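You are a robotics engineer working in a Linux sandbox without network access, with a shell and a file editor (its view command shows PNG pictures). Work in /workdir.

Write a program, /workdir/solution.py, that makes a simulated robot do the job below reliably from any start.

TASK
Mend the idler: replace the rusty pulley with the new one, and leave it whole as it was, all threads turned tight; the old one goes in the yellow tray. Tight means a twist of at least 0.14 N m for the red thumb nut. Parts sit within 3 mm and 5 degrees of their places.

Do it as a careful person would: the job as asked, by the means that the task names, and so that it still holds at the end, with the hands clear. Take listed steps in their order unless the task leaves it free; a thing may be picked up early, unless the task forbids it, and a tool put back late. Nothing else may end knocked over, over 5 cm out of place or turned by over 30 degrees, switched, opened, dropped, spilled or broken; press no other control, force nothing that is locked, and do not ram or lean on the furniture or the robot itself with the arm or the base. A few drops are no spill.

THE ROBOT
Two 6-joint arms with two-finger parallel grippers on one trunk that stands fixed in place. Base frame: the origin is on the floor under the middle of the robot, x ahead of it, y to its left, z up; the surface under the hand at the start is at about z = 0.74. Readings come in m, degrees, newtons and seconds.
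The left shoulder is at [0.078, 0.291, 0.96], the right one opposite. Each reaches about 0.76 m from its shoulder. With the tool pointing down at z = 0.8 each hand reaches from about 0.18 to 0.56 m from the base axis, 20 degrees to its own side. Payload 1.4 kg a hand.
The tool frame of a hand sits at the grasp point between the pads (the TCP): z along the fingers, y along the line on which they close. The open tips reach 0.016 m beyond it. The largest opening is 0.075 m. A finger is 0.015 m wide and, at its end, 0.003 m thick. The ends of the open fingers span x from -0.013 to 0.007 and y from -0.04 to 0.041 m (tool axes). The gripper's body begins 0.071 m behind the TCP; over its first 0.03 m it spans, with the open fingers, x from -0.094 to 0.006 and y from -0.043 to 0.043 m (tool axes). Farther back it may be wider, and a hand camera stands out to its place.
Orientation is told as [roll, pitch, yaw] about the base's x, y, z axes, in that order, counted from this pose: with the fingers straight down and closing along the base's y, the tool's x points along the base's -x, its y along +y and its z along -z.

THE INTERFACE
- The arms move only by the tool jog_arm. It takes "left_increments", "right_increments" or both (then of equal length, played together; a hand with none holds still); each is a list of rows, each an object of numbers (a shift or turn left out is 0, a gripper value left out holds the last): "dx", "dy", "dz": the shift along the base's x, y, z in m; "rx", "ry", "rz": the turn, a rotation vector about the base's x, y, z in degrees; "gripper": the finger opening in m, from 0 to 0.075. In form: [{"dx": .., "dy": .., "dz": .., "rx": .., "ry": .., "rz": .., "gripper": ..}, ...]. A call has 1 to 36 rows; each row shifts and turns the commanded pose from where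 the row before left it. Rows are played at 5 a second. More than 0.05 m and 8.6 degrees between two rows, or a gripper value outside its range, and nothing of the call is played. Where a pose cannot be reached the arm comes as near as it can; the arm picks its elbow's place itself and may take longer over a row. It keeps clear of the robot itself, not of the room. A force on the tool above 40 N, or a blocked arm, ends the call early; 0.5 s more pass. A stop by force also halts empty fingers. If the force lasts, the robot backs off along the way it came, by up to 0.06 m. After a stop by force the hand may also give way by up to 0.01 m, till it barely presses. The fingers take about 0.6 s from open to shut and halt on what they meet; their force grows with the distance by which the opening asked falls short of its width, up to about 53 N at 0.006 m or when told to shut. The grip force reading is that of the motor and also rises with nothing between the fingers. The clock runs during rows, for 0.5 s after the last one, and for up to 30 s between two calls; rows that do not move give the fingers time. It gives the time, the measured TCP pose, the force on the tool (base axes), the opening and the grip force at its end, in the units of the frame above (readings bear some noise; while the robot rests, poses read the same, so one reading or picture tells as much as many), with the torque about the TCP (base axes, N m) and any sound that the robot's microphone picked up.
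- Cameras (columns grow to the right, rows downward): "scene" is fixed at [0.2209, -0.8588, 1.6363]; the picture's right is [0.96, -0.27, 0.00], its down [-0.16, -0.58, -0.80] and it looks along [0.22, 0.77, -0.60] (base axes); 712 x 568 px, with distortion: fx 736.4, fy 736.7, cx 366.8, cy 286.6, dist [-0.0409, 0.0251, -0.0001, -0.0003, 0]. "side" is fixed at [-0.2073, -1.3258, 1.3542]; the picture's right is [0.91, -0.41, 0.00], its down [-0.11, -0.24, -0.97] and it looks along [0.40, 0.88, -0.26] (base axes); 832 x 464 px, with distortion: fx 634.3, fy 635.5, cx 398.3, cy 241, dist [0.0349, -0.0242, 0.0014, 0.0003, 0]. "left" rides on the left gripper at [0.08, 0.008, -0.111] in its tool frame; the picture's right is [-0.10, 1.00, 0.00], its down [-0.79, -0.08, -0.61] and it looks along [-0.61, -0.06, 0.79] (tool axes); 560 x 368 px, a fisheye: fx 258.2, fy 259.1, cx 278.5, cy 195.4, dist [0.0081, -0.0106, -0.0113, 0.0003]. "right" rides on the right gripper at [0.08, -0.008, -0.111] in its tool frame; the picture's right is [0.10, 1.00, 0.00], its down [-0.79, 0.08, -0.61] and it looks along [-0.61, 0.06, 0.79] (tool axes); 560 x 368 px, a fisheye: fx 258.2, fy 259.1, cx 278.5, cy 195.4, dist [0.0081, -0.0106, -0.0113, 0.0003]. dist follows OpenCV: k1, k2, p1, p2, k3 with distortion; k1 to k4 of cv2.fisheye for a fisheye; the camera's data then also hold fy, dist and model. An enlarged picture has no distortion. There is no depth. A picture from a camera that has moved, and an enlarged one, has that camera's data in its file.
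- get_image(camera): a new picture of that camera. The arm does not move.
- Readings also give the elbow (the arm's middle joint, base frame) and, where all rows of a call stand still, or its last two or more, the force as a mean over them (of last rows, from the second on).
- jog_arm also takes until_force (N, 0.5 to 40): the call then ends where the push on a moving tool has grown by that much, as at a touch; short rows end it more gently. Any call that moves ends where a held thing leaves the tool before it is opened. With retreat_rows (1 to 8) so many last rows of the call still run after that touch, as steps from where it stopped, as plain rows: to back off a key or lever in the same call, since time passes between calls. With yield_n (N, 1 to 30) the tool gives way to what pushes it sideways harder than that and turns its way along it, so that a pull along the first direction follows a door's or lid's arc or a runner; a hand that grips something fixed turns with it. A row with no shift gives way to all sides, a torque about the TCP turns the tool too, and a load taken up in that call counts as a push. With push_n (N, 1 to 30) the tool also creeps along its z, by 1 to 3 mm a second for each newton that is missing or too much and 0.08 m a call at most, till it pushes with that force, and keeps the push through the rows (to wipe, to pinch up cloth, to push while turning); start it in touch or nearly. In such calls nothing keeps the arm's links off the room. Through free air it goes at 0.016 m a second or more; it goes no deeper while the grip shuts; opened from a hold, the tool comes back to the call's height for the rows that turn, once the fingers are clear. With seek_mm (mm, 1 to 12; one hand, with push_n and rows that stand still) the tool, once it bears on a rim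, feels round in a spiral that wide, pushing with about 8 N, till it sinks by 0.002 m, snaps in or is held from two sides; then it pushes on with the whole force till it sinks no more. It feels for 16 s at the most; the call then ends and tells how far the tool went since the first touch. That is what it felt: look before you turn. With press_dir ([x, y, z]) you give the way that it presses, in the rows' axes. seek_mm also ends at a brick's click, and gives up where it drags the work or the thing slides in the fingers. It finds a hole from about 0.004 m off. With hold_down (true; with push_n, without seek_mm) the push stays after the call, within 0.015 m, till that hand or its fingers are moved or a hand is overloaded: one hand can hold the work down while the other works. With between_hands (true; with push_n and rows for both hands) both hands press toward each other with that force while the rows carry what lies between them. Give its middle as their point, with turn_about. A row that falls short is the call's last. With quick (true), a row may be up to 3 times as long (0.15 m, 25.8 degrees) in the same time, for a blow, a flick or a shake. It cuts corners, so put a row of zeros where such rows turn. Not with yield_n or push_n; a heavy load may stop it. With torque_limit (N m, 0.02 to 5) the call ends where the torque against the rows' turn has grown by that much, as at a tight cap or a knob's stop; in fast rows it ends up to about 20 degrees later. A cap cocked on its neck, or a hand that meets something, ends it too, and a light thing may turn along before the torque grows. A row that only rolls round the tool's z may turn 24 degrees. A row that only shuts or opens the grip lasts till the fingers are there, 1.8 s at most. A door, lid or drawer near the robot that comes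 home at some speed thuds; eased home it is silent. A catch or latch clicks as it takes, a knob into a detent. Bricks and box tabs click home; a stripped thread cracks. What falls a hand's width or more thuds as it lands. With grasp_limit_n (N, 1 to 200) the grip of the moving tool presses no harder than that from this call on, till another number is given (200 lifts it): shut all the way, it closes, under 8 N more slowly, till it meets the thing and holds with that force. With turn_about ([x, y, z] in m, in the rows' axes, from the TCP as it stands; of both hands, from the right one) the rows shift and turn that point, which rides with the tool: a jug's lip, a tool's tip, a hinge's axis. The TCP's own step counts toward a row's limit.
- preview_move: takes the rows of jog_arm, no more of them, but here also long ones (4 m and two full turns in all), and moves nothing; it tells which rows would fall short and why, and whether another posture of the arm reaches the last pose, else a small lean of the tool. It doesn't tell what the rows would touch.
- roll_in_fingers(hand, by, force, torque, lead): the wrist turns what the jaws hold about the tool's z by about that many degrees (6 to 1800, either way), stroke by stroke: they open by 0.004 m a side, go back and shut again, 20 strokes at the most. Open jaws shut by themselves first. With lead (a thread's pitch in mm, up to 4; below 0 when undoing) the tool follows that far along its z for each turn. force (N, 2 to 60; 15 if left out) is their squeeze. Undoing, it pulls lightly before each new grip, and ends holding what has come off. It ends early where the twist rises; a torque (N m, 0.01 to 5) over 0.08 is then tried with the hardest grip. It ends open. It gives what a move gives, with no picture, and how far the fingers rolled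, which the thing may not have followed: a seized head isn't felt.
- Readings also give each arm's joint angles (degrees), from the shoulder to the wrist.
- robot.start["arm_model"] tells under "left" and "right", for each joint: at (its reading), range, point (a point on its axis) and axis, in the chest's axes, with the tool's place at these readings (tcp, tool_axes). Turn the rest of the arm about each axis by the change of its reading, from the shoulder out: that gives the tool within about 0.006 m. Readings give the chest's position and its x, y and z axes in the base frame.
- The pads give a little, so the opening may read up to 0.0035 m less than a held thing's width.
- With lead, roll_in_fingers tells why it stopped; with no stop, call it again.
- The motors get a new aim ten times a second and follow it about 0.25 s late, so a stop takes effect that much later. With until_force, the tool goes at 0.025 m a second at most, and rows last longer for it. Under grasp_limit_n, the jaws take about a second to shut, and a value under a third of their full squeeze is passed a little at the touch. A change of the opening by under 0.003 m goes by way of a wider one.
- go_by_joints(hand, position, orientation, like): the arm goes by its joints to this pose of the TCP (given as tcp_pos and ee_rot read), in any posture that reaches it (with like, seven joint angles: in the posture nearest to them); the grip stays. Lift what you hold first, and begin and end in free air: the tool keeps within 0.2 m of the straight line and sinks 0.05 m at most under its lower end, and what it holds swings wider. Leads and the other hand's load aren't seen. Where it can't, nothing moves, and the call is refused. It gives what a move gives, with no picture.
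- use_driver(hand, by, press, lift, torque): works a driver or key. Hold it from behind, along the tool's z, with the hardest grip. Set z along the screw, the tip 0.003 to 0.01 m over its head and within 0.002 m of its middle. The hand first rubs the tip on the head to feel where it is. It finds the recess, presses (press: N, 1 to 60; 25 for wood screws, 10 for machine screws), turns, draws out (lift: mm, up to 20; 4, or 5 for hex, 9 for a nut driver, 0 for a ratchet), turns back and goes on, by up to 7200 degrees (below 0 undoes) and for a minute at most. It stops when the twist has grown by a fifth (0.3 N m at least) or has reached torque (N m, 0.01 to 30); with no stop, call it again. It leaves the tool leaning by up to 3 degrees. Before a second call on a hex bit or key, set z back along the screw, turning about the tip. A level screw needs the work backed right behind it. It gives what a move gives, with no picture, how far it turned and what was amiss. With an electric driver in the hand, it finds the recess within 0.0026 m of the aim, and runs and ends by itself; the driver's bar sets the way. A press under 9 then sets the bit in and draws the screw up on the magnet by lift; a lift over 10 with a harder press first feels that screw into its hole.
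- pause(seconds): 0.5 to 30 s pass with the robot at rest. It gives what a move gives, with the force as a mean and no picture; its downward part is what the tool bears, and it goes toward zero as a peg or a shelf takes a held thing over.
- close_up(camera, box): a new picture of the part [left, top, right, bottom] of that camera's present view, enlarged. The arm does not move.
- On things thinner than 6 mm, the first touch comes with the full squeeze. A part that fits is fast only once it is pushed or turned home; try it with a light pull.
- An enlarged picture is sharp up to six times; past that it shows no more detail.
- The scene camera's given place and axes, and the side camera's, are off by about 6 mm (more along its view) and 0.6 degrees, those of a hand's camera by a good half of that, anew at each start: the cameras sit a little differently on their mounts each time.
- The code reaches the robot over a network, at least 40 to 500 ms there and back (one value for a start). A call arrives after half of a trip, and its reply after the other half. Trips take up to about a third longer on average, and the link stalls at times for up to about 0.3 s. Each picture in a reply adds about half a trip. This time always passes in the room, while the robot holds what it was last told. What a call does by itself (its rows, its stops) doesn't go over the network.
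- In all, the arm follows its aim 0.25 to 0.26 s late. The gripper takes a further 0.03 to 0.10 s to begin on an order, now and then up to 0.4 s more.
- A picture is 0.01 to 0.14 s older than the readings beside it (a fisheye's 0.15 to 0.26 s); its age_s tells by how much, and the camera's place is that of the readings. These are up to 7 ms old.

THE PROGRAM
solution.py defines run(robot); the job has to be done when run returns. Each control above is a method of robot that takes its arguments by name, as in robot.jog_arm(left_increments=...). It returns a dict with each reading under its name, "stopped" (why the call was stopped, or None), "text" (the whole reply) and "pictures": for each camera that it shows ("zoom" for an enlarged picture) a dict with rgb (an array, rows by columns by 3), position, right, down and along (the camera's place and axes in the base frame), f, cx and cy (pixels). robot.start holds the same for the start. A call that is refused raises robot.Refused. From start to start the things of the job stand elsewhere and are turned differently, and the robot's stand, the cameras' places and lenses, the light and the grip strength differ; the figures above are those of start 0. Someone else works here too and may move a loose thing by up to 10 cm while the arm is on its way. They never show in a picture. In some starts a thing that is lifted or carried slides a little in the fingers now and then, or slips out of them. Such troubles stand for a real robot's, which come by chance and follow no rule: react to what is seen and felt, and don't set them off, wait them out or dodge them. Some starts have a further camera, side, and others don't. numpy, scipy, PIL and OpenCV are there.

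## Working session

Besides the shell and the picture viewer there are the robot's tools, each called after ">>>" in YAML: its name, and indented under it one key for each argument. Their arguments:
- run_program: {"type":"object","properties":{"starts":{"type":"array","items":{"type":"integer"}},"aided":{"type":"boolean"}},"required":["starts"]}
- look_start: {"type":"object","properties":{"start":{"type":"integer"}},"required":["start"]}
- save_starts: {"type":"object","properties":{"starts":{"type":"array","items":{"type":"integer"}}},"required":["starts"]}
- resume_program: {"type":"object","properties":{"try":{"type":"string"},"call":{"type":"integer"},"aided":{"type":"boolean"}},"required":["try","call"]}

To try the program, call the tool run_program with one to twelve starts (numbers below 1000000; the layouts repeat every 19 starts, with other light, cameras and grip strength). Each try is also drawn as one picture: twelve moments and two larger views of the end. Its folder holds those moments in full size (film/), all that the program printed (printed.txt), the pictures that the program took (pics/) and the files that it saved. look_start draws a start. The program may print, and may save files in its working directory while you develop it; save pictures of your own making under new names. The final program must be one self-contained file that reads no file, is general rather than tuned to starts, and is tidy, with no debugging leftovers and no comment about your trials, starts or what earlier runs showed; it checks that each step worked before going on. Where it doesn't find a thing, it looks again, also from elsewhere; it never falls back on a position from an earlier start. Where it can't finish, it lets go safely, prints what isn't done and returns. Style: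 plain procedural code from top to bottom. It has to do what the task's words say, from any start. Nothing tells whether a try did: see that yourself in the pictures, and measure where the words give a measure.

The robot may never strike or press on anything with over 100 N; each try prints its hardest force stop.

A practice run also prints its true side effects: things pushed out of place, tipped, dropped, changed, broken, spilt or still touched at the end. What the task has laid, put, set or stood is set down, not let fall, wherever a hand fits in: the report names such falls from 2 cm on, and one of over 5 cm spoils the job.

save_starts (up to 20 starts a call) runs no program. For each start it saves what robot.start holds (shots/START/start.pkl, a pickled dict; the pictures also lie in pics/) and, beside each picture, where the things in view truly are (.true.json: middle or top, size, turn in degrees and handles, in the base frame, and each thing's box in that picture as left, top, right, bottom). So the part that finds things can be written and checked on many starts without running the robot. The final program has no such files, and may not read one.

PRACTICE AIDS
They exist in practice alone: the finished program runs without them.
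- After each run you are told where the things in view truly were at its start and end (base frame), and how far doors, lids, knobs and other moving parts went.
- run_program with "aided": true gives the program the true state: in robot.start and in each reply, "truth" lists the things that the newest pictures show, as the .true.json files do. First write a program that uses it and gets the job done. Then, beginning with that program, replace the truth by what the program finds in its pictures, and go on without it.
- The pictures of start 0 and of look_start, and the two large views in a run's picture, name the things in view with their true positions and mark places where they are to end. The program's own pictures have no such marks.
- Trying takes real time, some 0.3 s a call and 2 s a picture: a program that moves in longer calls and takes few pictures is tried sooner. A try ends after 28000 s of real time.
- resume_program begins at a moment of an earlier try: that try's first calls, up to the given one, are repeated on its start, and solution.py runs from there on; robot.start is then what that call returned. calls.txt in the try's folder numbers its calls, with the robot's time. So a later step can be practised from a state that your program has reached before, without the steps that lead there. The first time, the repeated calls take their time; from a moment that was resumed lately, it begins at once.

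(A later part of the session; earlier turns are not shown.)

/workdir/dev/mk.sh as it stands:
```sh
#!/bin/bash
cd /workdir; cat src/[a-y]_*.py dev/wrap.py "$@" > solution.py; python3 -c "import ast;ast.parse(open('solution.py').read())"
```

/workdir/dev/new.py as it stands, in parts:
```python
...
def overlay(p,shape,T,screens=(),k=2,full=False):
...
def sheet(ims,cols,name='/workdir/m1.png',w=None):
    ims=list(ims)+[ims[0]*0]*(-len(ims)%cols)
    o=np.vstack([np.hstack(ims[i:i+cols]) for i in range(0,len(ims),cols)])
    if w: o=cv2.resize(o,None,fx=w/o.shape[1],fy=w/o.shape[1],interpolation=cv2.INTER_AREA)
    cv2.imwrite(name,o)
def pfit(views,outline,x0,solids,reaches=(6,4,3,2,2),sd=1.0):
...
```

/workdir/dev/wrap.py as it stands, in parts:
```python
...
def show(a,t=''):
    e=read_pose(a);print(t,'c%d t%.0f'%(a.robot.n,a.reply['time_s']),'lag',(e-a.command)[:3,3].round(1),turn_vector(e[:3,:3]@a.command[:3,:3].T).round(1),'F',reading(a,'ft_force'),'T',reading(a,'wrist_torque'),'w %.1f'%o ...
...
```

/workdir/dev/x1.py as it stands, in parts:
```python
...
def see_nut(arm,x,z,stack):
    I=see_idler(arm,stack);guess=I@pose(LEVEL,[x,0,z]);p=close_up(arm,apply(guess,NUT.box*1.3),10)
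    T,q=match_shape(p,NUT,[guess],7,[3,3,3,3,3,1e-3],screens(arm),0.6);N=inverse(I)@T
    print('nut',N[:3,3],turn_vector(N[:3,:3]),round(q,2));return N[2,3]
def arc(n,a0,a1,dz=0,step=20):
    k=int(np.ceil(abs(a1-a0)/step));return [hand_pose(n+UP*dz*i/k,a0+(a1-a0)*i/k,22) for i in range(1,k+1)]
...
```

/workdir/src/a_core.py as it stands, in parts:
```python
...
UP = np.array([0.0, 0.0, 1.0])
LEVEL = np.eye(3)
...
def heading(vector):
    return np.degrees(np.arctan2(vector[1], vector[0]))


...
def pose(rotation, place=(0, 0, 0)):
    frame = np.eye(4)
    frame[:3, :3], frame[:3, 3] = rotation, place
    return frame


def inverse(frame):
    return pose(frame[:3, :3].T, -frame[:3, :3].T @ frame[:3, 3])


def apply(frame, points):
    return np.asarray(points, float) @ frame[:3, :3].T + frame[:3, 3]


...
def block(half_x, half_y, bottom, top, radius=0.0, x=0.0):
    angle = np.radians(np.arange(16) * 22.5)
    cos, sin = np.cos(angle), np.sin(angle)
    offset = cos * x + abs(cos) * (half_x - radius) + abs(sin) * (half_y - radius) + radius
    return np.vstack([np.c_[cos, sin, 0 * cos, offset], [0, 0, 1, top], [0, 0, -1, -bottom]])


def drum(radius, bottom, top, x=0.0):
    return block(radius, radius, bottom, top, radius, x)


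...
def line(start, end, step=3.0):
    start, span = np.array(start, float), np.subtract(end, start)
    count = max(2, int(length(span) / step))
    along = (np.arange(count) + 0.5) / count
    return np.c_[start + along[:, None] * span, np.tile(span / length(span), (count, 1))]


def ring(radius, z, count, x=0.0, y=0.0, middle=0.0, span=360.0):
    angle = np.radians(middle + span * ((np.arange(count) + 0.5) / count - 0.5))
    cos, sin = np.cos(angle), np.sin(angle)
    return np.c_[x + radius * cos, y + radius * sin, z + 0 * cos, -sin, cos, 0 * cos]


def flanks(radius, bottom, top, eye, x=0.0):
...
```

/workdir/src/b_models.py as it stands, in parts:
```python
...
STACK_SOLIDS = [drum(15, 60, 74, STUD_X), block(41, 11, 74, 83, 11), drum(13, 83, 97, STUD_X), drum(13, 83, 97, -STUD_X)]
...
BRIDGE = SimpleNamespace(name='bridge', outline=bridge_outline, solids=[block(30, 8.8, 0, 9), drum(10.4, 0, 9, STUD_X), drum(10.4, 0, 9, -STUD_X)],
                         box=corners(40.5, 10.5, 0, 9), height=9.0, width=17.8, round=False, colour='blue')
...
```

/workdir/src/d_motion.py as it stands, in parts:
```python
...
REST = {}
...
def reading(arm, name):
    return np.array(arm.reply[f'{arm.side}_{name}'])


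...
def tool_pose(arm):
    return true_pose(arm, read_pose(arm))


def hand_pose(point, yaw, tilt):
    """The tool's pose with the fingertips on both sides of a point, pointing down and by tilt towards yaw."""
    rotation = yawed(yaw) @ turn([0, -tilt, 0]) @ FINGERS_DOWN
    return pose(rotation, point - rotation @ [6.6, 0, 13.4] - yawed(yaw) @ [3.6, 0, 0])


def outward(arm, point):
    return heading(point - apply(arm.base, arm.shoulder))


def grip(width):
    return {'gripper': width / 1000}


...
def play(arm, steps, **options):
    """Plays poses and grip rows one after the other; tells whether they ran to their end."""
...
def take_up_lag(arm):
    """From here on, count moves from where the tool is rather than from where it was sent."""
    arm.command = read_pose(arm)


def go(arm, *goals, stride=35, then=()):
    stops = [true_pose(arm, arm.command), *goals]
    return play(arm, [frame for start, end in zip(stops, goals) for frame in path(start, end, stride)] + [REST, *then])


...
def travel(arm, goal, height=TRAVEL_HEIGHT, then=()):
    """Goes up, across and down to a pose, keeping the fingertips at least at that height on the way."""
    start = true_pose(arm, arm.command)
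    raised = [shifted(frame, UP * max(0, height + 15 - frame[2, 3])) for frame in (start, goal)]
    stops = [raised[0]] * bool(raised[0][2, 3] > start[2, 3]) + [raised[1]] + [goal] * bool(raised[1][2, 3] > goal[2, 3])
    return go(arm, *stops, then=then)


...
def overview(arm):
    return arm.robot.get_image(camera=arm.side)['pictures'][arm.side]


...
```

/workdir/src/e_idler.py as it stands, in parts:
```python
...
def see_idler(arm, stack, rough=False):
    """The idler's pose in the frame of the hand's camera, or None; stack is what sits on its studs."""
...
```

>>> run_program:
  starts: [7]
  aided: true

```text
start 7: the program ran to its end; ended at 276 s after 159 calls; force stops 0; side effects: none; picture: runs/009_start7/film.png
truly, at the start (base frame, m): pulley middle [0.429, -0.044, 0.747], turned -153.0 degrees; brass spacer middle [0.478, 0.13, 0.793], turned -90.0 degrees; pulley middle [0.478, 0.07, 0.793], turned -90.0 degrees; brass spacer middle [0.478, 0.07, 0.807], turned -90.0 degrees; idler bridge middle [0.478, 0.1, 0.819], turned -90.0 degrees; red thumb nut middle [0.478, 0.13, 0.83], turned -90.0 degrees; red thumb nut middle [0.478, 0.07, 0.83], turned -90.0 degrees; rusty pulley middle [0.478, 0.13, 0.807], turned -90.0 degrees; yellow tray top [0.438, 0.3, 0.744], turned -90.0 degrees; yellow tray middle [0.438, 0.3, 0.752], turned -90.0 degrees
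truly, at the end (base frame, m): pulley middle [0.429, -0.044, 0.747], turned -153.0 degrees; brass spacer middle [0.478, 0.13, 0.793], turned -90.0 degrees; pulley middle [0.478, 0.07, 0.793], turned -90.0 degrees; brass spacer middle [0.478, 0.07, 0.807], turned -90.0 degrees; idler bridge middle [0.477, 0.1, 0.819], turned -90.0 degrees; red thumb nut middle [0.478, 0.13, 0.833], turned 36.0 degrees; red thumb nut middle [0.478, 0.07, 0.83], turned -90.0 degrees; rusty pulley middle [0.478, 0.13, 0.807], turned -90.0 degrees; yellow tray top [0.438, 0.3, 0.744], turned -90.0 degrees; yellow tray middle [0.438, 0.3, 0.752], turned -90.0 degrees; leaflet middle [0.743, 0.147, 0.873], turned -72.0 degrees
9] 0.06458026299976224
 c99 t180 lag [-0.3  1.5  4.4] [-0.   0.1  0.2] F [ 1.1 -0.6  0.5] T [ 0.03 -0.03  0.  ] w 22.6 55.4
hover err [-0.36 -0.21 -0.02] 0.15437440917988893
 c101 t183 lag [0.1 1.1 4.4] [-0.1  0.1  0.2] F [ 2.4 -0.8  1. ] T [ 0.    0.01 -0.03] w 22.6 55.2
down 3 c102 t184 lag [-0.1  0.5  5. ] [-0.2  0.1  0.1] F [ 0.2 -0.6  1.3] T [0.   0.02 0.01] w 22.6 55.2
down 6 c103 t185 lag [-0.4  0.9  4.9] [-0.1  0.1  0.1] F [0.2 0.  0. ] T [0.06 0.01 0.02] w 22.6 54.8
down 8 c104 t186 lag [-0.1  1.2  5. ] [-0.1  0.1  0.2] F [ 0.3 -0.5  2. ] T [-0.02 -0.02  0.01] w 22.6 54.7
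down 10 c105 t187 lag [-0.2  1.1  6.6] [-0.1  0.1  0.1] F [ 1.2 -0.3  5.3] T [-0.01  0.    0.02] w 22.6 54.8
down 12 c106 t188 lag [-0.4  1.4  8.3] [-0.1 -0.   0.1] F [ 3.7 -1.9  9.3] T [0.08 0.25 0.02] w 22.6 55.1
held [-0.11  0.19  0.12] [-0.08 -0.06 -0.  ] 0.92
[30.07 -0.13 88.9 ]
nut [29.55  0.3  89.23] [0.04 0.02 0.  ] 0.91
STATE at call 111
in c113 t195 lag [0.1 0.  5.6] [-0.1 -0.3  0.3] F [-7.7  2.2  1.6] T [-0.02 -0.44  0.06] w 22.5 54.8
in c116 t202 lag [ 0.  -0.7  5.5] [-0.4 -0.1  0.4] F [ 3.8 -1.   3.7] T [0.01 0.09 0.  ] w 22.6 54.7
nut [29.67  0.41 88.72] [0.15 0.03 0.  ] 0.91
in c121 t210 lag [ 0.  -0.5  5.7] [-0.3 -0.1  0.9] F [-2.5  0.9  2. ] T [0.02 0.16 0.09] w 22.4 55.0
in c124 t216 lag [ 0.1 -1.1  5.2] [-0.5 -0.1  0.8] F [-8.1  2.6  2. ] T [-0.16 -0.44  0.04] w 22.9 55.2
nut [29.69  0.73 88.76] [ 0.05  0.53 -0.  ] 0.91
in c129 t224 lag [-0.1 -0.5  4.7] [-0.4 -0.3  0.7] F [-1.7 -0.2  1.5] T [-0.04  0.25  0.08] w 22.7 54.7
in c132 t231 lag [ 0.1 -0.5  4.5] [-0.4 -0.1  0.7] F [-3.5  0.3  2.4] T [-0.01  0.18  0.04] w 22.6 55.0
nut [29.07  0.92 88.36] [0.17 0.17 0.  ] 0.88
in c137 t238 lag [0.  0.2 4.6] [-0.4 -0.3  0.8] F [ 3.5 -1.3  3.5] T [0.09 0.18 0.06] w 22.3 55.2
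in c140 t245 lag [ 0.1 -0.4  3.9] [-0.3 -0.4  0.9] F [-1.3  1.4  1. ] T [0.   0.21 0.06] w 22.6 55.1
nut [30.    0.39 86.89] [ 0.08 -0.01 -0.  ] 0.91
in c145 t252 lag [-0.6 -1.2  4. ] [-0.5 -0.3  0.8] F [-5.4  1.2  3.1] T [0.03 0.09 0.02] w 22.5 55.5
in c148 t259 lag [-0.3  0.2  3.9] [-0.2 -0.   0.2] F [-5.4  1.3  2.1] T [-0.11 -0.23  0.05] w 22.2 55.3
nut [29.45  0.9  87.07] [ 0.22  0.13 -0.  ] 0.92
in c153 t266 lag [-0.6 -1.3  3.7] [-0.5 -0.2  1. ] F [1.6 0.4 1.5] T [0.   0.29 0.1 ] w 22.7 55.1
in c156 t273 lag [-0.4 -0.8  3.4] [-0.6 -0.2  0.5] F [-5.5  1.7  1.5] T [-0.12  0.06  0.08] w 22.8 54.6
nut [29.91  0.47 85.66] [ 0.13  0.14 -0.  ] 0.92
STATE2 at call 159 2.664369845553921
cpu 7 s, pics 42
```

```bash
cd /workdir; head -42 runs/009_start7/printed.txt | cut -c1-200; tail -3 runs/009_start7/calls.txt | cut -c1-300;  python3 - <<'E'
import pickle
L=pickle.load(open('runs/009_start7/log.pkl','rb'))
print(L[-1]['r']['truth'][:8] if 'r' in L[-1] else L[-1])
print(L[-4]['r']['text'])
E
```

```text
workdir visible True /workdir/runs/009_start7
True [ 0.18 -0.7   1.2  -0.86  0.61  0.49] [477.01 100.7  740.65]
 c13 t20 lag [-0.1  0.2 -0.6] [ 0.2 -0.   0.3] F [ 3.6 -1.3 -1.1] T [0.01 0.02 0.  ] w 74.7 0.1
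[ 0.67  0.19 -0.63]
[ 0.26  1.19 -1.01]
[-1.31  0.83 -0.04]
[-0.31  0.64 -0.44]
[ 0.41 -0.08  0.35]
grip c36 t41 lag [ 0.   1.3 -0.2] [ 0.1 -0.4  0.2] F [ 0.2 -0.1  1.5] T [0.09 0.   0.05] w 22.5 55.3
undo 2 c37 t42 lag [-0.1  0.3  0. ] [ 0.1 -0.2 -1.5] F [-2.5  1.9  2.3] T [-0.06 -0.27 -0.19] w 22.5 54.7
undo 4 c38 t43 lag [-0.3  0.1  0.2] [ 0.1 -0.4 -1.3] F [ 3.8 -0.9  2.9] T [ 0.08  0.08 -0.18] w 22.5 54.9
undo 6 c39 t44 lag [-0.3  0.2  0.2] [ 0.3 -0.1 -1.8] F [1.2 0.7 2.9] T [-0.04 -0.18 -0.21] w 22.5 55.4
undo 8 c40 t44 lag [-0.2  0.7 -0.2] [ 0.1 -0.3 -1.4] F [-7.8  2.9 -0.3] T [-0.05 -0.36 -0.24] w 22.5 55.0
undo 10 c41 t45 lag [-0.2  0.5  0.1] [ 0.2 -0.1 -1.5] F [2.9 0.2 3.7] T [ 0.   -0.17 -0.29] w 22.5 54.9
undo 12 c42 t46 lag [-0.6  0.3  0.1] [ 0.2 -0.2 -1.2] F [2.3 0.3 2.1] T [ 0.12 -0.05 -0.25] w 22.5 55.2
undo 14 c43 t47 lag [-0.7  0.2  0.4] [ 0.2 -0.3 -1.4] F [ 7.5 -1.4  1.9] T [ 0.12  0.15 -0.24] w 22.5 54.7
undo 16 c44 t48 lag [-0.7  0.4 -0.1] [ 0.2 -0.3 -1.3] F [-2.9  1.2  0.9] T [ 0.06  0.03 -0.21] w 22.5 55.1
undo 18 c45 t49 lag [-0.2  1.3  0.5] [ 0.1 -0.2 -1.4] F [ 6.3 -2.1  0.7] T [ 0.17  0.14 -0.24] w 22.5 54.8
undo 20 c46 t50 lag [-1.   0.2  0.4] [ 0.1 -0.3 -0.9] F [ 4.5 -1.7  1.8] T [ 0.09  0.07 -0.17] w 22.5 55.2
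free c91 t172 lag [-0.6 -0.7  4.8] [-0.5 -0.3 -0.2] F [-2.5  1.2  0.1] T [-0.06  0.02 -0.05] w 22.6 54.6
up c92 t174 lag [-0.9  0.2  0.9] [-0.3  0.  -0.1] F [ 0.1  0.6 -0.8] T [-0.07  0.02  0.  ] w 22.6 54.8
held [-0.47 -0.01  0.11] [-0.05 -0.07 -0.  ] 0.92
hover err [2.49 0.77 4.89] 0.054317241037955544
 c95 t176 lag [-0.6  1.3  4.2] [0.  0.2 0.2] F [-0.2 -0.3  1. ] T [ 0.06  0.   -0.02] w 22.6 55.0
hover err [-0.25  0.22  0.15] 0.050837106399092495
 c97 t178 lag [-1.1  0.9  4.7] [-0.   0.1  0.4] F [-0.3  0.6  1.1] T [-0.01  0.02  0.01] w 22.6 54.8
hover err [ 0.12 -0.46 -0.09] 0.06458026299976224
 c99 t180 lag [-0.3  1.5  4.4] [-0.   0.1  0.2] F [ 1.1 -0.6  0.5] T [ 0.03 -0.03  0.  ] w 22.6 55.4
hover err [-0.36 -0.21 -0.02] 0.15437440917988893
 c101 t183 lag [0.1 1.1 4.4] [-0.1  0.1  0.2] F [ 2.4 -0.8  1. ] T [ 0.    0.01 -0.03] w 22.6 55.2
down 3 c102 t184 lag [-0.1  0.5  5. ] [-0.2  0.1  0.1] F [ 0.2 -0.6  1.3] T [0.   0.02 0.01] w 22.6 55.2
down 6 c103 t185 lag [-0.4  0.9  4.9] [-0.1  0.1  0.1] F [0.2 0.  0. ] T [0.06 0.01 0.02] w 22.6 54.8
down 8 c104 t186 lag [-0.1  1.2  5. ] [-0.1  0.1  0.2] F [ 0.3 -0.5  2. ] T [-0.02 -0.02  0.01] w 22.6 54.7
down 10 c105 t187 lag [-0.2  1.1  6.6] [-0.1  0.1  0.1] F [ 1.2 -0.3  5.3] T [-0.01  0.    0.02] w 22.6 54.8
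down 12 c106 t188 lag [-0.4  1.4  8.3] [-0.1 -0.   0.1] F [ 3.7 -1.9  9.3] T [0.08 0.25 0.02] w 22.6 55.1
held [-0.11  0.19  0.12] [-0.08 -0.06 -0.  ] 0.92
[30.07 -0.13 88.9 ]
nut [29.55  0.3  89.23] [0.04 0.02 0.  ] 0.91
STATE at call 111
in c113 t195 lag [0.1 0.  5.6] [-0.1 -0.3  0.3] F [-7.7  2.2  1.6] T [-0.02 -0.44  0.06] w 22.5 54.8
in c116 t202 lag [ 0.  -0.7  5.5] [-0.4 -0.1  0.4] F [ 3.8 -1.   3.7] T [0.01 0.09 0.  ] w 22.6 54.7
nut [29.67  0.41 88.72] [0.15 0.03 0.  ] 0.91
157 275.6 s jog_arm
158 275.8 s close_up
159 276.0 s close_up
[{'name': 'pulley', 'centre': [0.429, -0.044, 0.747], 'size': [0.028, 0.028, 0.014], 'yaw': -153.0, 'tilt': 0, 'foot_top_z': [0.74, 0.754]}, {'name': 'brass spacer', 'centre': [0.478, 0.13, 0.793], 'size': [0.013, 0.013, 0.014], 'yaw': -90.0, 'tilt': 0, 'foot_top_z': [0.786, 0.8]}, {'name': 'pulley', 'centre': [0.478, 0.07, 0.793], 'size': [0.028, 0.028, 0.014], 'yaw': -90.0, 'tilt': 0, 'foot_top_z': [0.786, 0.8]}, {'name': 'brass spacer', 'centre': [0.478, 0.07, 0.807], 'size': [0.013, 0.013, 0.014], 'yaw': -90.0, 'tilt': 0, 'foot_top_z': [0.8, 0.814]}, {'name': 'idler bridge', 'centre': [0.477, 0.1, 0.819], 'size': [0.081, 0.021, 0.009], 'yaw': -90.0, 'tilt': 0, 'foot_top_z': [0.814, 0.823]}, {'name': 'red thumb nut', 'centre': [0.478, 0.13, 0.833], 'size': [0.024, 0.024, 0.014], 'yaw': 36.0, 'tilt': 0, 'foot_top_z': [0.826, 0.84]}, {'name': 'red thumb nut', 'centre': [0.478, 0.07, 0.83], 'size': [0.024, 0.024, 0.014], 'yaw': -90.0, 'tilt': 0, 'foot_top_z': [0.823, 0.837]}, {'name': 'rusty pulley', 'centre': [0.478, 0.13, 0.807], 'size': [0.028, 0.028, 0.014], 'yaw': -90.0, 'tilt': 0, 'foot_top_z': [0.8, 0.814]}]
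time_s: 272.9
left_tcp_pos: [0.4779, 0.1314, 0.8464]
left_ee_rot: [-0.4, -22.9, -76.9]
left_ft_force: [-5.5, 1.7, 1.5]
left_wrist_torque: [-0.12, 0.06, 0.08]
left_grip_width: 0.0228
left_gripper_force: 54.6
left_joint angles: [19.3, 38.1, 0.0, 83.9, 45.7, 70.6, -55.6]
left_elbow: [0.2339, 0.2409, 1.1692]
right_tcp_pos: [0.25, -0.3993, 1.0003]
right_ee_rot: [0.0, 0.1, 0.0]
right_ft_force: [0.3, -0.2, -0.2]
right_wrist_torque: [0.02, 0.01, -0.01]
right_grip_width: 0.0751
right_gripper_force: 0.1
right_joint angles: [-23.0, -3.7, 0.0, 103.6, 80.1, 90.0, -23.0]
right_elbow: [0.0624, -0.3004, 1.222]
left joints allow a turn about the tool's z of: [60.0, -180.0]
chest position: [0.0001, -0.0001, 0.9599]
chest axes: [[1.0, 0.0, 0.0], [0.0, 1.0, 0.0], [0.0, 0.0, 1.0]]
```

```bash
cd /workdir; sed -n '1,/^@guarded/p' dev/x1.py | head -n -1 > dev/x1h.py; cat >> dev/x1h.py <<'E'
def load_arm(robot,f):
    a=SimpleNamespace(**pickle.load(open('/workdir/runs/'+f,'rb')));a.robot=robot;return a
def twist(arm,n):
    R=arm.base[:3,:3];return (R@reading(arm,'wrist_torque')+np.cross((tool_pose(arm)[:3,3]-n)/1000,R@reading(arm,'ft_force')))[2]
E
cat > dev/x2.py <<'E'
@guarded
def run(robot):
    arm=load_arm(robot,'009_start7/arm2.pkl');stack=STACK_SOLIDS[:2]+STACK_SOLIDS[3:]
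    n=np.array([30,0,85.5]);az=outward(arm,n);A=55;z=2.3;lead=2*A/360
    for k in range(4):
        play(arm,[grip(0),REST]+arc(n+(z-2)*UP,az+A,az-A,-lead)+[REST],quick=True);z-=lead;print('%.2f'%twist(arm,n),end=' ')
        play(arm,[grip(36),REST]+arc(n+(z-2)*UP,az-A,az+A)+[REST],quick=True)
    see_nut(arm,30,84,stack);top=0
    for k in range(8):
        play(arm,[grip(0),REST]);out=[]
        for a in np.arange(A-10,-A-1,-10):
            play(arm,[hand_pose(n+(z-2)*UP,az+a,22)]);t=twist(arm,n);out.append(t);top=max(top,t)
            if t>1.5: break
        print(k,'c',robot.n,np.array(out));show(arm);z=max(0,z-lead)
        play(arm,[grip(36),REST]+arc(n+(z-2)*UP,az-A,az+A)+[REST],quick=True);see_nut(arm,30,83.5,stack)
        print([(t['centre'],t['yaw']) for t in arm.reply['truth'] if 'nut' in t['name'] or 'bridge' in t['name']])
        if top>0.6 and max(out)<top*1.05 and k>5: break
E
dev/mk.sh dev/x1h.py dev/x2.py
```

```text
(no output)
```

>>> resume_program:
  try: "009_start7"
  call: 159
  aided: true

```text
start 7: the program ran to its end; ended at 410 s after 115 calls; force stops 0; side effects: id bridge is still touched; picture: runs/010_start7/film.png
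truly, at the start (base frame, m): pulley middle [0.429, -0.044, 0.747], turned -153.0 degrees; brass spacer middle [0.478, 0.13, 0.793], turned -90.0 degrees; pulley middle [0.478, 0.07, 0.793], turned -90.0 degrees; brass spacer middle [0.478, 0.07, 0.807], turned -90.0 degrees; idler bridge middle [0.478, 0.1, 0.819], turned -90.0 degrees; red thumb nut middle [0.478, 0.13, 0.83], turned -90.0 degrees; red thumb nut middle [0.478, 0.07, 0.83], turned -90.0 degrees; rusty pulley middle [0.478, 0.13, 0.807], turned -90.0 degrees; yellow tray top [0.438, 0.3, 0.744], turned -90.0 degrees; yellow tray middle [0.438, 0.3, 0.752], turned -90.0 degrees
truly, at the end (base frame, m): pulley middle [0.429, -0.044, 0.747], turned -153.0 degrees; brass spacer middle [0.478, 0.13, 0.793], turned -90.0 degrees; pulley middle [0.478, 0.07, 0.793], turned -90.0 degrees; brass spacer middle [0.478, 0.07, 0.807], turned -90.0 degrees; idler bridge middle [0.478, 0.1, 0.819], turned -90.0 degrees; red thumb nut middle [0.478, 0.13, 0.83], turned -91.0 degrees; red thumb nut middle [0.478, 0.07, 0.83], turned -90.0 degrees; rusty pulley middle [0.478, 0.13, 0.807], turned -90.0 degrees; yellow tray top [0.438, 0.3, 0.744], turned -90.0 degrees; yellow tray middle [0.438, 0.3, 0.752], turned -90.0 degrees; leaflet middle [0.743, 0.147, 0.873], turned -72.0 degrees
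0.11 0.05 0.07 0.05 nut [30.36  1.33 84.19] [ 0.19 -0.16 -0.  ] 0.94
0 c 22 [0.07 0.04 0.1  0.05 0.08 0.11 0.09 0.12 0.07 0.13 0.09]
 c22 t305 lag [-0.9  1.9 -0.2] [ 0.5 -0.   0.4] F [-5.1  1.1  0.4] T [-0.04 -0.16  0.07] w 22.5 55.2
nut [30.01  0.36 84.08] [-0.08 -0.02  0.  ] 0.96
[([0.479, 0.1, 0.819], -90.0), ([0.478, 0.13, 0.831], -151.0), ([0.478, 0.07, 0.83], -90.0)]
1 c 37 [0.12 0.08 0.05 0.02 0.1  0.15 0.05 0.06 0.1  0.06 0.17]
 c37 t322 lag [-4.2 11.1 -1.3] [2.6 0.7 1. ] F [-6.8  5.3  1.3] T [ 0.02 -0.1   0.1 ] w 20.6 54.7
nut [29.97  0.5  83.82] [ 0.02  0.01 -0.  ] 0.97
[([0.479, 0.1, 0.819], -90.0), ([0.478, 0.13, 0.831], 103.0), ([0.478, 0.07, 0.83], -90.0)]
2 c 52 [0.08 0.07 0.12 0.1  0.05 0.11 0.08 0.11 0.1  0.12 0.09]
 c52 t338 lag [-5.1 13.5 -0.4] [3.3 0.9 1.3] F [-5.4  6.9  4.3] T [-0.05  0.02  0.04] w 18.7 54.8
nut [29.57  0.57 83.64] [ 0.08 -0.1   0.  ] 0.97
[([0.479, 0.1, 0.819], -90.0), ([0.478, 0.13, 0.831], -4.0), ([0.478, 0.07, 0.83], -90.0)]
3 c 67 [ 0.09  0.16  0.12  0.15 -0.01  0.08  0.03  0.01  0.07  0.06  0.03]
 c67 t355 lag [-17.2   5.1  -3.2] [1.1 3.9 0.6] F [-10.9   3.4   1.4] T [-0.03 -0.03  0.01] w 0.0 37.3
nut [20.39  7.74 82.38] [ 1.47  2.48 -0.  ] 0.95
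[([0.479, 0.1, 0.819], -90.0), ([0.478, 0.13, 0.831], -70.0), ([0.478, 0.07, 0.83], -90.0)]
4 c 82 [0.31 0.31 0.66 0.54 0.29 0.66 0.63 0.61 0.45 0.63 0.5 ]
 c82 t373 lag [ 0.1 -0.7  0.4] [-0.8  0.2  3. ] F [ 4.2 -1.9  5.6] T [0.05 0.21 0.51] w 22.1 54.8
nut [30.07  0.3  83.09] [0.04 0.08 0.  ] 0.97
[([0.479, 0.1, 0.819], -90.0), ([0.478, 0.13, 0.83], -91.0), ([0.478, 0.07, 0.83], -90.0)]
5 c 97 [ 0.21  0.14  0.13  0.1   0.04  0.08  0.1   0.04  0.06 -0.    0.05]
 c97 t389 lag [-18.2   8.   -4. ] [1.5 4.1 0.9] F [-8.8  2.8  1.8] T [-0.03 -0.07  0.01] w 0.1 40.0
nut [29.17  1.07 83.17] [ 0.01  0.35 -0.  ] 0.94
[([0.479, 0.1, 0.819], -90.0), ([0.478, 0.13, 0.83], -91.0), ([0.478, 0.07, 0.83], -90.0)]
  [call 103 t395] STOP stopped in row 1 (left hand): the held thing left the tool; the commanded pose is now the measured one
6 c 112 [-0.04 -0.1   0.16  0.09  0.08  0.14  0.02  0.03 -0.03  0.03  0.03]
 c112 t405 lag [-17.5   8.6  -2.5] [1.  4.7 1.3] F [-7.7  3.1  1.7] T [-0.03 -0.06  0.  ] w 0.0 40.0
nut [26.62  2.13 82.71] [ 0.34  0.97 -0.  ] 0.94
[([0.478, 0.1, 0.819], -90.0), ([0.478, 0.13, 0.83], -91.0), ([0.478, 0.07, 0.83], -90.0)]
cpu 4 s, pics 16
```

```bash
cd /workdir; cat > dev/x3.py <<'E'
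@guarded
def run(robot):
    arm=load_arm(robot,'009_start7/arm2.pkl');stack=STACK_SOLIDS[:2]+STACK_SOLIDS[3:]
    n=np.array([30,0,87.5]);az=outward(arm,n);A=55;z=2.3;lead=2*A/360
    tr=lambda:[(t['centre'][2],t['yaw']) for t in arm.reply['truth'] if 'nut' in t['name']][0]
    for k in range(14):
        ok=play(arm,[grip(0),REST,hand_pose(n+z*UP,az+A,22)]+arc(n+z*UP,az+A,az-A,-lead,8)+[REST],torque_limit=0.15);z=max(0,z-lead);show(arm,'%d tw %.2f yaw %.0f'%(k,twist(arm,n),heading(-tool_pose(arm)[:,0])-az))
        if not ok:
            a=heading(-tool_pose(arm)[:,0]);overview(arm);print(robot.get_image(camera='left')['truth'][5]['yaw'])
            play(arm,[REST,REST]);show(arm,'rest tw %.2f'%twist(arm,n))
            for d in range(1,9):
                play(arm,[hand_pose(n+z*UP,a-d,22)]);print('%.2f'%twist(arm,n),end=' ')
            print(robot.get_image(camera='left')['truth'][5]['yaw'])
            play(arm,[grip(36),REST]+arc(n+z*UP,a,az+A)+[REST],quick=True);break
        play(arm,[grip(36),REST]+arc(n+z*UP,az-A,az+A)+[REST],quick=True);take_up_lag(arm)
    see_nut(arm,30,83,stack)
    for lim in (15,25,35,200):
        go(arm,hand_pose(n,az+A,22));play(arm,[grip(0),REST],grasp_limit_n=lim);out=[]
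        for d in range(2,25,2): play(arm,[hand_pose(n,az+A-d,22)]);out.append(twist(arm,n))
        print(lim,reading(arm,'gripper_force'),np.array(out),robot.get_image(camera='left')['truth'][5]['yaw']);play(arm,[grip(36),REST])
    c=np.array([0,0,83.]);az=outward(arm,c);travel(arm,hand_pose(c+8*UP,az+30,22),then=[grip(0)]);take_up_lag(arm)
    for h in (6,4,2,0,-2,-4):
        go(arm,hand_pose(c+h*UP,az+30,22));I=see_idler(arm,STACK_SOLIDS);print(h,'tip',apply(inverse(arm.mount@I),[6.6,0,13.4]),reading(arm,'ft_force'))
    travel(arm,hand_pose(c+60*UP,az+30,22))
E
dev/mk.sh dev/x1h.py dev/x3.py
```

```text
(no output)
```

>>> resume_program:
  try: "009_start7"
  call: 159
  aided: true

```text
start 7: the program ran to its end; ended at 362 s after 96 calls; force stops 0; side effects: none; picture: runs/011_start7/film.png
truly, at the start (base frame, m): pulley middle [0.429, -0.044, 0.747], turned -153.0 degrees; brass spacer middle [0.478, 0.13, 0.793], turned -90.0 degrees; pulley middle [0.478, 0.07, 0.793], turned -90.0 degrees; brass spacer middle [0.478, 0.07, 0.807], turned -90.0 degrees; idler bridge middle [0.478, 0.1, 0.819], turned -90.0 degrees; red thumb nut middle [0.478, 0.13, 0.83], turned -90.0 degrees; red thumb nut middle [0.478, 0.07, 0.83], turned -90.0 degrees; rusty pulley middle [0.478, 0.13, 0.807], turned -90.0 degrees; yellow tray top [0.438, 0.3, 0.744], turned -90.0 degrees; yellow tray middle [0.438, 0.3, 0.752], turned -90.0 degrees
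truly, at the end (base frame, m): pulley middle [0.429, -0.044, 0.747], turned -153.0 degrees; brass spacer middle [0.478, 0.13, 0.793], turned -90.0 degrees; pulley middle [0.478, 0.07, 0.793], turned -90.0 degrees; brass spacer middle [0.478, 0.07, 0.807], turned -90.0 degrees; idler bridge middle [0.478, 0.1, 0.819], turned -90.0 degrees; red thumb nut middle [0.478, 0.13, 0.832], turned -152.0 degrees; red thumb nut middle [0.478, 0.07, 0.83], turned -90.0 degrees; rusty pulley middle [0.478, 0.13, 0.807], turned -90.0 degrees; yellow tray top [0.438, 0.3, 0.744], turned -90.0 degrees; yellow tray middle [0.438, 0.3, 0.752], turned -90.0 degrees; leaflet middle [0.743, 0.147, 0.873], turned -72.0 degrees
0 tw 0.02 yaw -55 c1 t275 lag [-0.1  0.   1.5] [-0.3 -0.1  0.3] F [ 1.2 -0.3  0.2] T [-0.03 -0.05  0.02] w 22.6 54.9
  [call 3 t279] STOP stopped in row 2 (left hand): the torque grew by the amount asked; the commanded pose is now the measured one
1 tw -0.00 yaw 55 c3 t279 lag [0. 0. 0.] [0. 0. 0.] F [-0.6  0.   0.5] T [-0.18 -0.11  0.  ] w 22.4 54.4
-72.0
rest tw -0.00 c6 t281 lag [0.  0.1 0. ] [0.1 0.1 0. ] F [-0.5  0.3  1.8] T [-0.03 -0.04  0.  ] w 22.4 54.8
0.01 0.04 0.05 -0.00 0.04 0.01 0.10 0.08 -80.0
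nut [29.34  0.7  85.85] [-0.06  0.23  0.  ] 0.9
15 8.8 [0.04 0.07 0.08 0.05 0.05 0.06 0.05 0.02 0.07 0.01 0.02 0.13] -102.0
25 21.0 [0.03 0.06 0.08 0.03 0.05 0.06 0.07 0.08 0.05 0.06 0.07 0.02] -125.0
35 32.7 [0.07 0.08 0.07 0.09 0.06 0.06 0.05 0.08 0.03 0.02 0.05 0.08] -149.0
200 54.6 [0.07 0.05 0.03 0.04 0.05 0.08 0.06 0.09 0.07 0.1  0.07 0.05] -173.0
6 tip [ 0.1   2.97 86.8 ] [-1.9  0.7 -0.4]
4 tip [-0.05  2.74 85.23] [-1.1  1.4  1.1]
2 tip [-0.22  2.45 84.28] [0.2 0.1 3.2]
0 tip [-0.27  2.34 84.1 ] [0.5 0.5 5.7]
-2 tip [-0.31  2.24 84.  ] [ 1.5 -0.4  9.5]
-4 tip [-0.31  2.13 83.96] [ 1.2 -0.7 12. ]
cpu 1 s, pics 15
```

```bash
cd /workdir
cat > dev/x3.py <<'E'
@guarded
def run(robot):
    arm=load_arm(robot,'009_start7/arm2.pkl');stack=STACK_SOLIDS[:2]+STACK_SOLIDS[3:]
    n=np.array([30,0,87.5]);az=outward(arm,n);A=55;z=2.3;lead=2*A/360
    tr=lambda:[t['yaw'] for t in robot.get_image(camera='left')['truth'] if 'nut' in t['name']][0]
    for k in range(7):
        play(arm,[grip(0),REST,hand_pose(n+z*UP,az+A,22)]+arc(n+z*UP,az+A,az-A,-lead)+[REST],quick=True,grasp_limit_n=28);z=max(0,z-lead);show(arm,'%d tw %.2f'%(k,twist(arm,n)))
        play(arm,[grip(36),REST]+arc(n+z*UP,az-A,az+A)+[REST],quick=True);take_up_lag(arm)
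    y=tr();print(y);todo=(y+91)%360-45
    while todo>0:
        d=min(110,todo);todo-=d
        play(arm,[grip(0),REST,hand_pose(n,az+A,22)]+arc(n,az+A,az+A-d)+[REST],quick=True)
        play(arm,[grip(36),REST]+arc(n,az+A-d,az+A)+[REST],quick=True);take_up_lag(arm)
    print(tr())
    for lim,step in ((28,3),(15,4),(40,4)):
        go(arm,hand_pose(n,az+A,22));play(arm,[grip(0),REST,REST],grasp_limit_n=lim);out=[]
        for d in range(1,25 if lim==28 else 9): play(arm,[hand_pose(n,az+A-d*step,22)]);out.append(twist(arm,n))
        print(lim,reading(arm,'gripper_force'),np.array(out),tr());play(arm,[grip(36),REST])
    for k in range(2):
        go(arm,hand_pose(n,az+A,22));play(arm,[grip(0),REST]+arc(n,az+A,az-A)+[REST],quick=True,grasp_limit_n=28);show(arm,'%d tw %.2f'%(k,twist(arm,n)));print(tr())
        play(arm,[grip(36),REST]+arc(n,az-A,az+A)+[REST],quick=True);take_up_lag(arm)
    go(arm,hand_pose(n,az,22));play(arm,[grip(0),REST,REST],grasp_limit_n=200);out=[]
    for d in range(1,16): play(arm,[hand_pose(n,az+d*3,22)]);out.append(twist(arm,n))
    print('undo',np.array(out),tr());out=[]
    for d in range(1,30): play(arm,[hand_pose(n,az+45-d*3,22)]);out.append(twist(arm,n))
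    print('redo',np.array(out),tr());play(arm,[grip(36),REST])
    travel(arm,hand_pose(n+60*UP,az+30,22))
E
dev/mk.sh dev/x1h.py dev/x3.py
```

```text
(no output)
```

>>> resume_program:
  try: "009_start7"
  call: 159
  aided: true

```text
start 7: the program ran to its end; ended at 433 s after 128 calls; force stops 0; side effects: none; picture: runs/012_start7/film.png
truly, at the start (base frame, m): pulley middle [0.429, -0.044, 0.747], turned -153.0 degrees; brass spacer middle [0.478, 0.13, 0.793], turned -90.0 degrees; pulley middle [0.478, 0.07, 0.793], turned -90.0 degrees; brass spacer middle [0.478, 0.07, 0.807], turned -90.0 degrees; idler bridge middle [0.478, 0.1, 0.819], turned -90.0 degrees; red thumb nut middle [0.478, 0.13, 0.83], turned -90.0 degrees; red thumb nut middle [0.478, 0.07, 0.83], turned -90.0 degrees; rusty pulley middle [0.478, 0.13, 0.807], turned -90.0 degrees; yellow tray top [0.438, 0.3, 0.744], turned -90.0 degrees; yellow tray middle [0.438, 0.3, 0.752], turned -90.0 degrees
truly, at the end (base frame, m): pulley middle [0.429, -0.044, 0.747], turned -153.0 degrees; brass spacer middle [0.478, 0.13, 0.793], turned -90.0 degrees; pulley middle [0.478, 0.07, 0.793], turned -90.0 degrees; brass spacer middle [0.478, 0.07, 0.807], turned -90.0 degrees; idler bridge middle [0.477, 0.1, 0.819], turned -90.0 degrees; red thumb nut middle [0.478, 0.13, 0.83], turned -91.0 degrees; red thumb nut middle [0.478, 0.07, 0.83], turned -90.0 degrees; rusty pulley middle [0.478, 0.13, 0.807], turned -90.0 degrees; yellow tray top [0.438, 0.3, 0.744], turned -90.0 degrees; yellow tray middle [0.438, 0.3, 0.752], turned -90.0 degrees; leaflet middle [0.743, 0.147, 0.873], turned -72.0 degrees
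0 tw 0.05 c1 t273 lag [-0.2 -0.3  1.6] [ 0.  -0.1  0.2] F [-4.1  1.2  0.2] T [ 0.   -0.17  0.04] w 22.8 24.5
1 tw 0.07 c3 t280 lag [0.2 0.4 0.8] [ 0.1 -0.4  0.6] F [-2.6 -0.2  1.2] T [0.03 0.06 0.06] w 22.7 24.9
2 tw 0.01 c5 t286 lag [ 0.3  0.7 -0.7] [ 0.2 -0.   0.6] F [-3.6  1.2  0.4] T [0.11 0.07 0.  ] w 22.7 25.4
3 tw 0.05 c7 t292 lag [ 0.9 -1.1 -1.5] [-0.  -0.2 -0. ] F [-4.7  0.1 -0.6] T [ 0.01 -0.14  0.04] w 22.9 25.0
4 tw 0.03 c9 t298 lag [ 0.3 -0.2 -0.8] [ 0.2 -0.4  0.4] F [-2.6  1.  -0.6] T [ 0.12 -0.04  0.02] w 22.6 25.1
5 tw 0.09 c11 t304 lag [ 0.6 -0.1 -0.4] [ 0.1 -0.   0.4] F [-5.1  0.8  0.5] T [-0.03 -0.26  0.08] w 22.9 26.2
6 tw 0.03 c13 t310 lag [ 0.2 -0.1 -1.1] [ 0.  -0.4  0.3] F [-2.5 -0.3 -0.2] T [-0.02  0.11  0.02] w 22.7 25.3
-11.0
-46.0
28 26.1 [0.05 0.06 0.08 0.09 0.05 0.09 0.09 0.16 0.17 0.14 0.2  0.25 0.25 0.22 0.26 0.22 0.33 0.41 0.33 0.29 0.29 0.31 0.33 0.33] -91.0
15 13.5 [0.19 0.18 0.2  0.1  0.16 0.24 0.25 0.19] -91.0
40 33.9 [0.31 0.39 0.4  0.43 0.3  0.34 0.33 0.35] -91.0
  [call 72 t375] STOP stopped in row 9 (left hand): the held thing left the tool; the commanded pose is now the measured one
0 tw -0.07 c72 t375 lag [0. 0. 0.] [0. 0. 0.] F [-5.7 -0.3 -1.1] T [-0.06  0.02  0.01] w 0.0 38.1
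-91.0
1 tw 0.19 c76 t382 lag [ 0.5 -0.4 -0.7] [-0.1  0.1  1.4] F [-3.7 -0.5 -0.6] T [ 0.06 -0.1   0.18] w 22.6 25.0
-91.0
undo [-0.22 -0.31 -0.25 -0.24 -0.26 -0.21 -0.17 -0.13 -0.09 -0.06 -0.04 -0.03 -0.01 -0.07 -0.05] -47.0
redo [0.11 0.05 0.06 0.04 0.08 0.05 0.13 0.15 0.15 0.18 0.18 0.24 0.3  0.22 0.23 0.66 0.6  0.58 0.52 0.53 0.68 0.67 0.67 0.66 0.56 0.51 0.49 0.41 0.63] -91.0
cpu 1 s, pics 9
```

```bash
cd /workdir/dev
cat >> new.py <<'E'
def loadrun(run):
    run=glob.glob('/workdir/runs/%03d_*'%run)[0] if isinstance(run,int) else run
    L=pickle.load(open(run+'/log.pkl','rb'));P={}
    class Pics(dict):
        def __missing__(s,i):
            p=dict(P[i]);p['rgb']=cv2.imread(run+'/p%03d.png'%i)[...,::-1].copy();s[i]=p;return p
    for e in L:
        if 'p' in e: P[e['p']['id']]=e['p']
    return L,Pics()
E
cat > g6.py <<'E'
exec(open('new.py').read())
L,P=loadrun(9);M=[e for e in L if e['kind']=='multi']
V=[(P[e['id']],e['I'],e['screens']) for e in M]
for s in (0,1):
    X=30-60*s;print('nut x y | ztop rtop | zlow rlow | rflank | rhole zhole')
    pfit(V[s::2],lambda x,e:np.vstack([ring(x[3],x[2],48,x[0],x[1]),ring(x[5],x[4],48,x[0],x[1]),flanks(x[6],87,96,e-[0,x[1],0],x[0])+[0,x[1],0,0,0,0],ring(x[7],x[8],16,x[0],x[1])]),[X,0,97,11.6,86,11.6,11.9,3.75,97],[drum(11.6,86,96.8,X)])
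def br(x,e):
    E=[]
    for s in (1,-1):
        E+=[ring(x[3],x[4],24,s*x[2],middle=90-s*90,span=230),ring(x[5],x[6],24,s*x[2],middle=90-s*90,span=230),line([-22,s*x[7],x[8]],[22,s*x[7],x[8]],1.7),line([-22,s*x[9],x[10]],[22,s*x[9],x[10]],1.7),flanks(x[11],75,82.1,e,s*x[2])]
    return np.vstack(E)+[x[0],x[1],0,0,0,0]
print('bridge x y half | r z top | r z bot | y z top | y z bot | rflank')
pfit(V,br,[0,0,30,10.4,82.9,10.4,74.1,8.9,82.9,8.9,74.1,10.5],[drum(12.3,86,97.3,30),drum(12.3,86,97.3,-30),drum(9,83,86,30),drum(9,83,86,-30),block(30,8.8,74,82.5),drum(10.3,74,82.5,30),drum(10.3,74,82.5,-30)])
sheet([overlay(V[k][0],BRIDGE,V[k][1]@pose(LEVEL,[0,0,74]),full=True) for k in (0,3,6)],3)
E
python3 g6.py
```

```text
nut x y | ztop rtop | zlow rlow | rflank | rhole zhole
[30.08 -0.13 96.79 11.59 86.09 11.98 11.79  3.68 96.68] [0.01 0.01 0.02 0.01 0.03 0.02 0.02 0.02 0.03] 0.44
nut x y | ztop rtop | zlow rlow | rflank | rhole zhole
[-30.1   -0.09  96.75  11.64  85.9   11.79  11.96   3.42  96.45] [0.01 0.02 0.02 0.01 0.04 0.02 0.02 0.03 0.03] 0.38
bridge x y half | r z top | r z bot | y z top | y z bot | rflank
[ 0.03  0.06 29.89 10.45 83.08 10.63 74.13  8.8  82.12  9.55 74.7  10.59] [0.02 0.01 0.03 0.07 0.1  0.03 0.05 0.01 0.02 0.02 0.03 0.03] 0.54
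```

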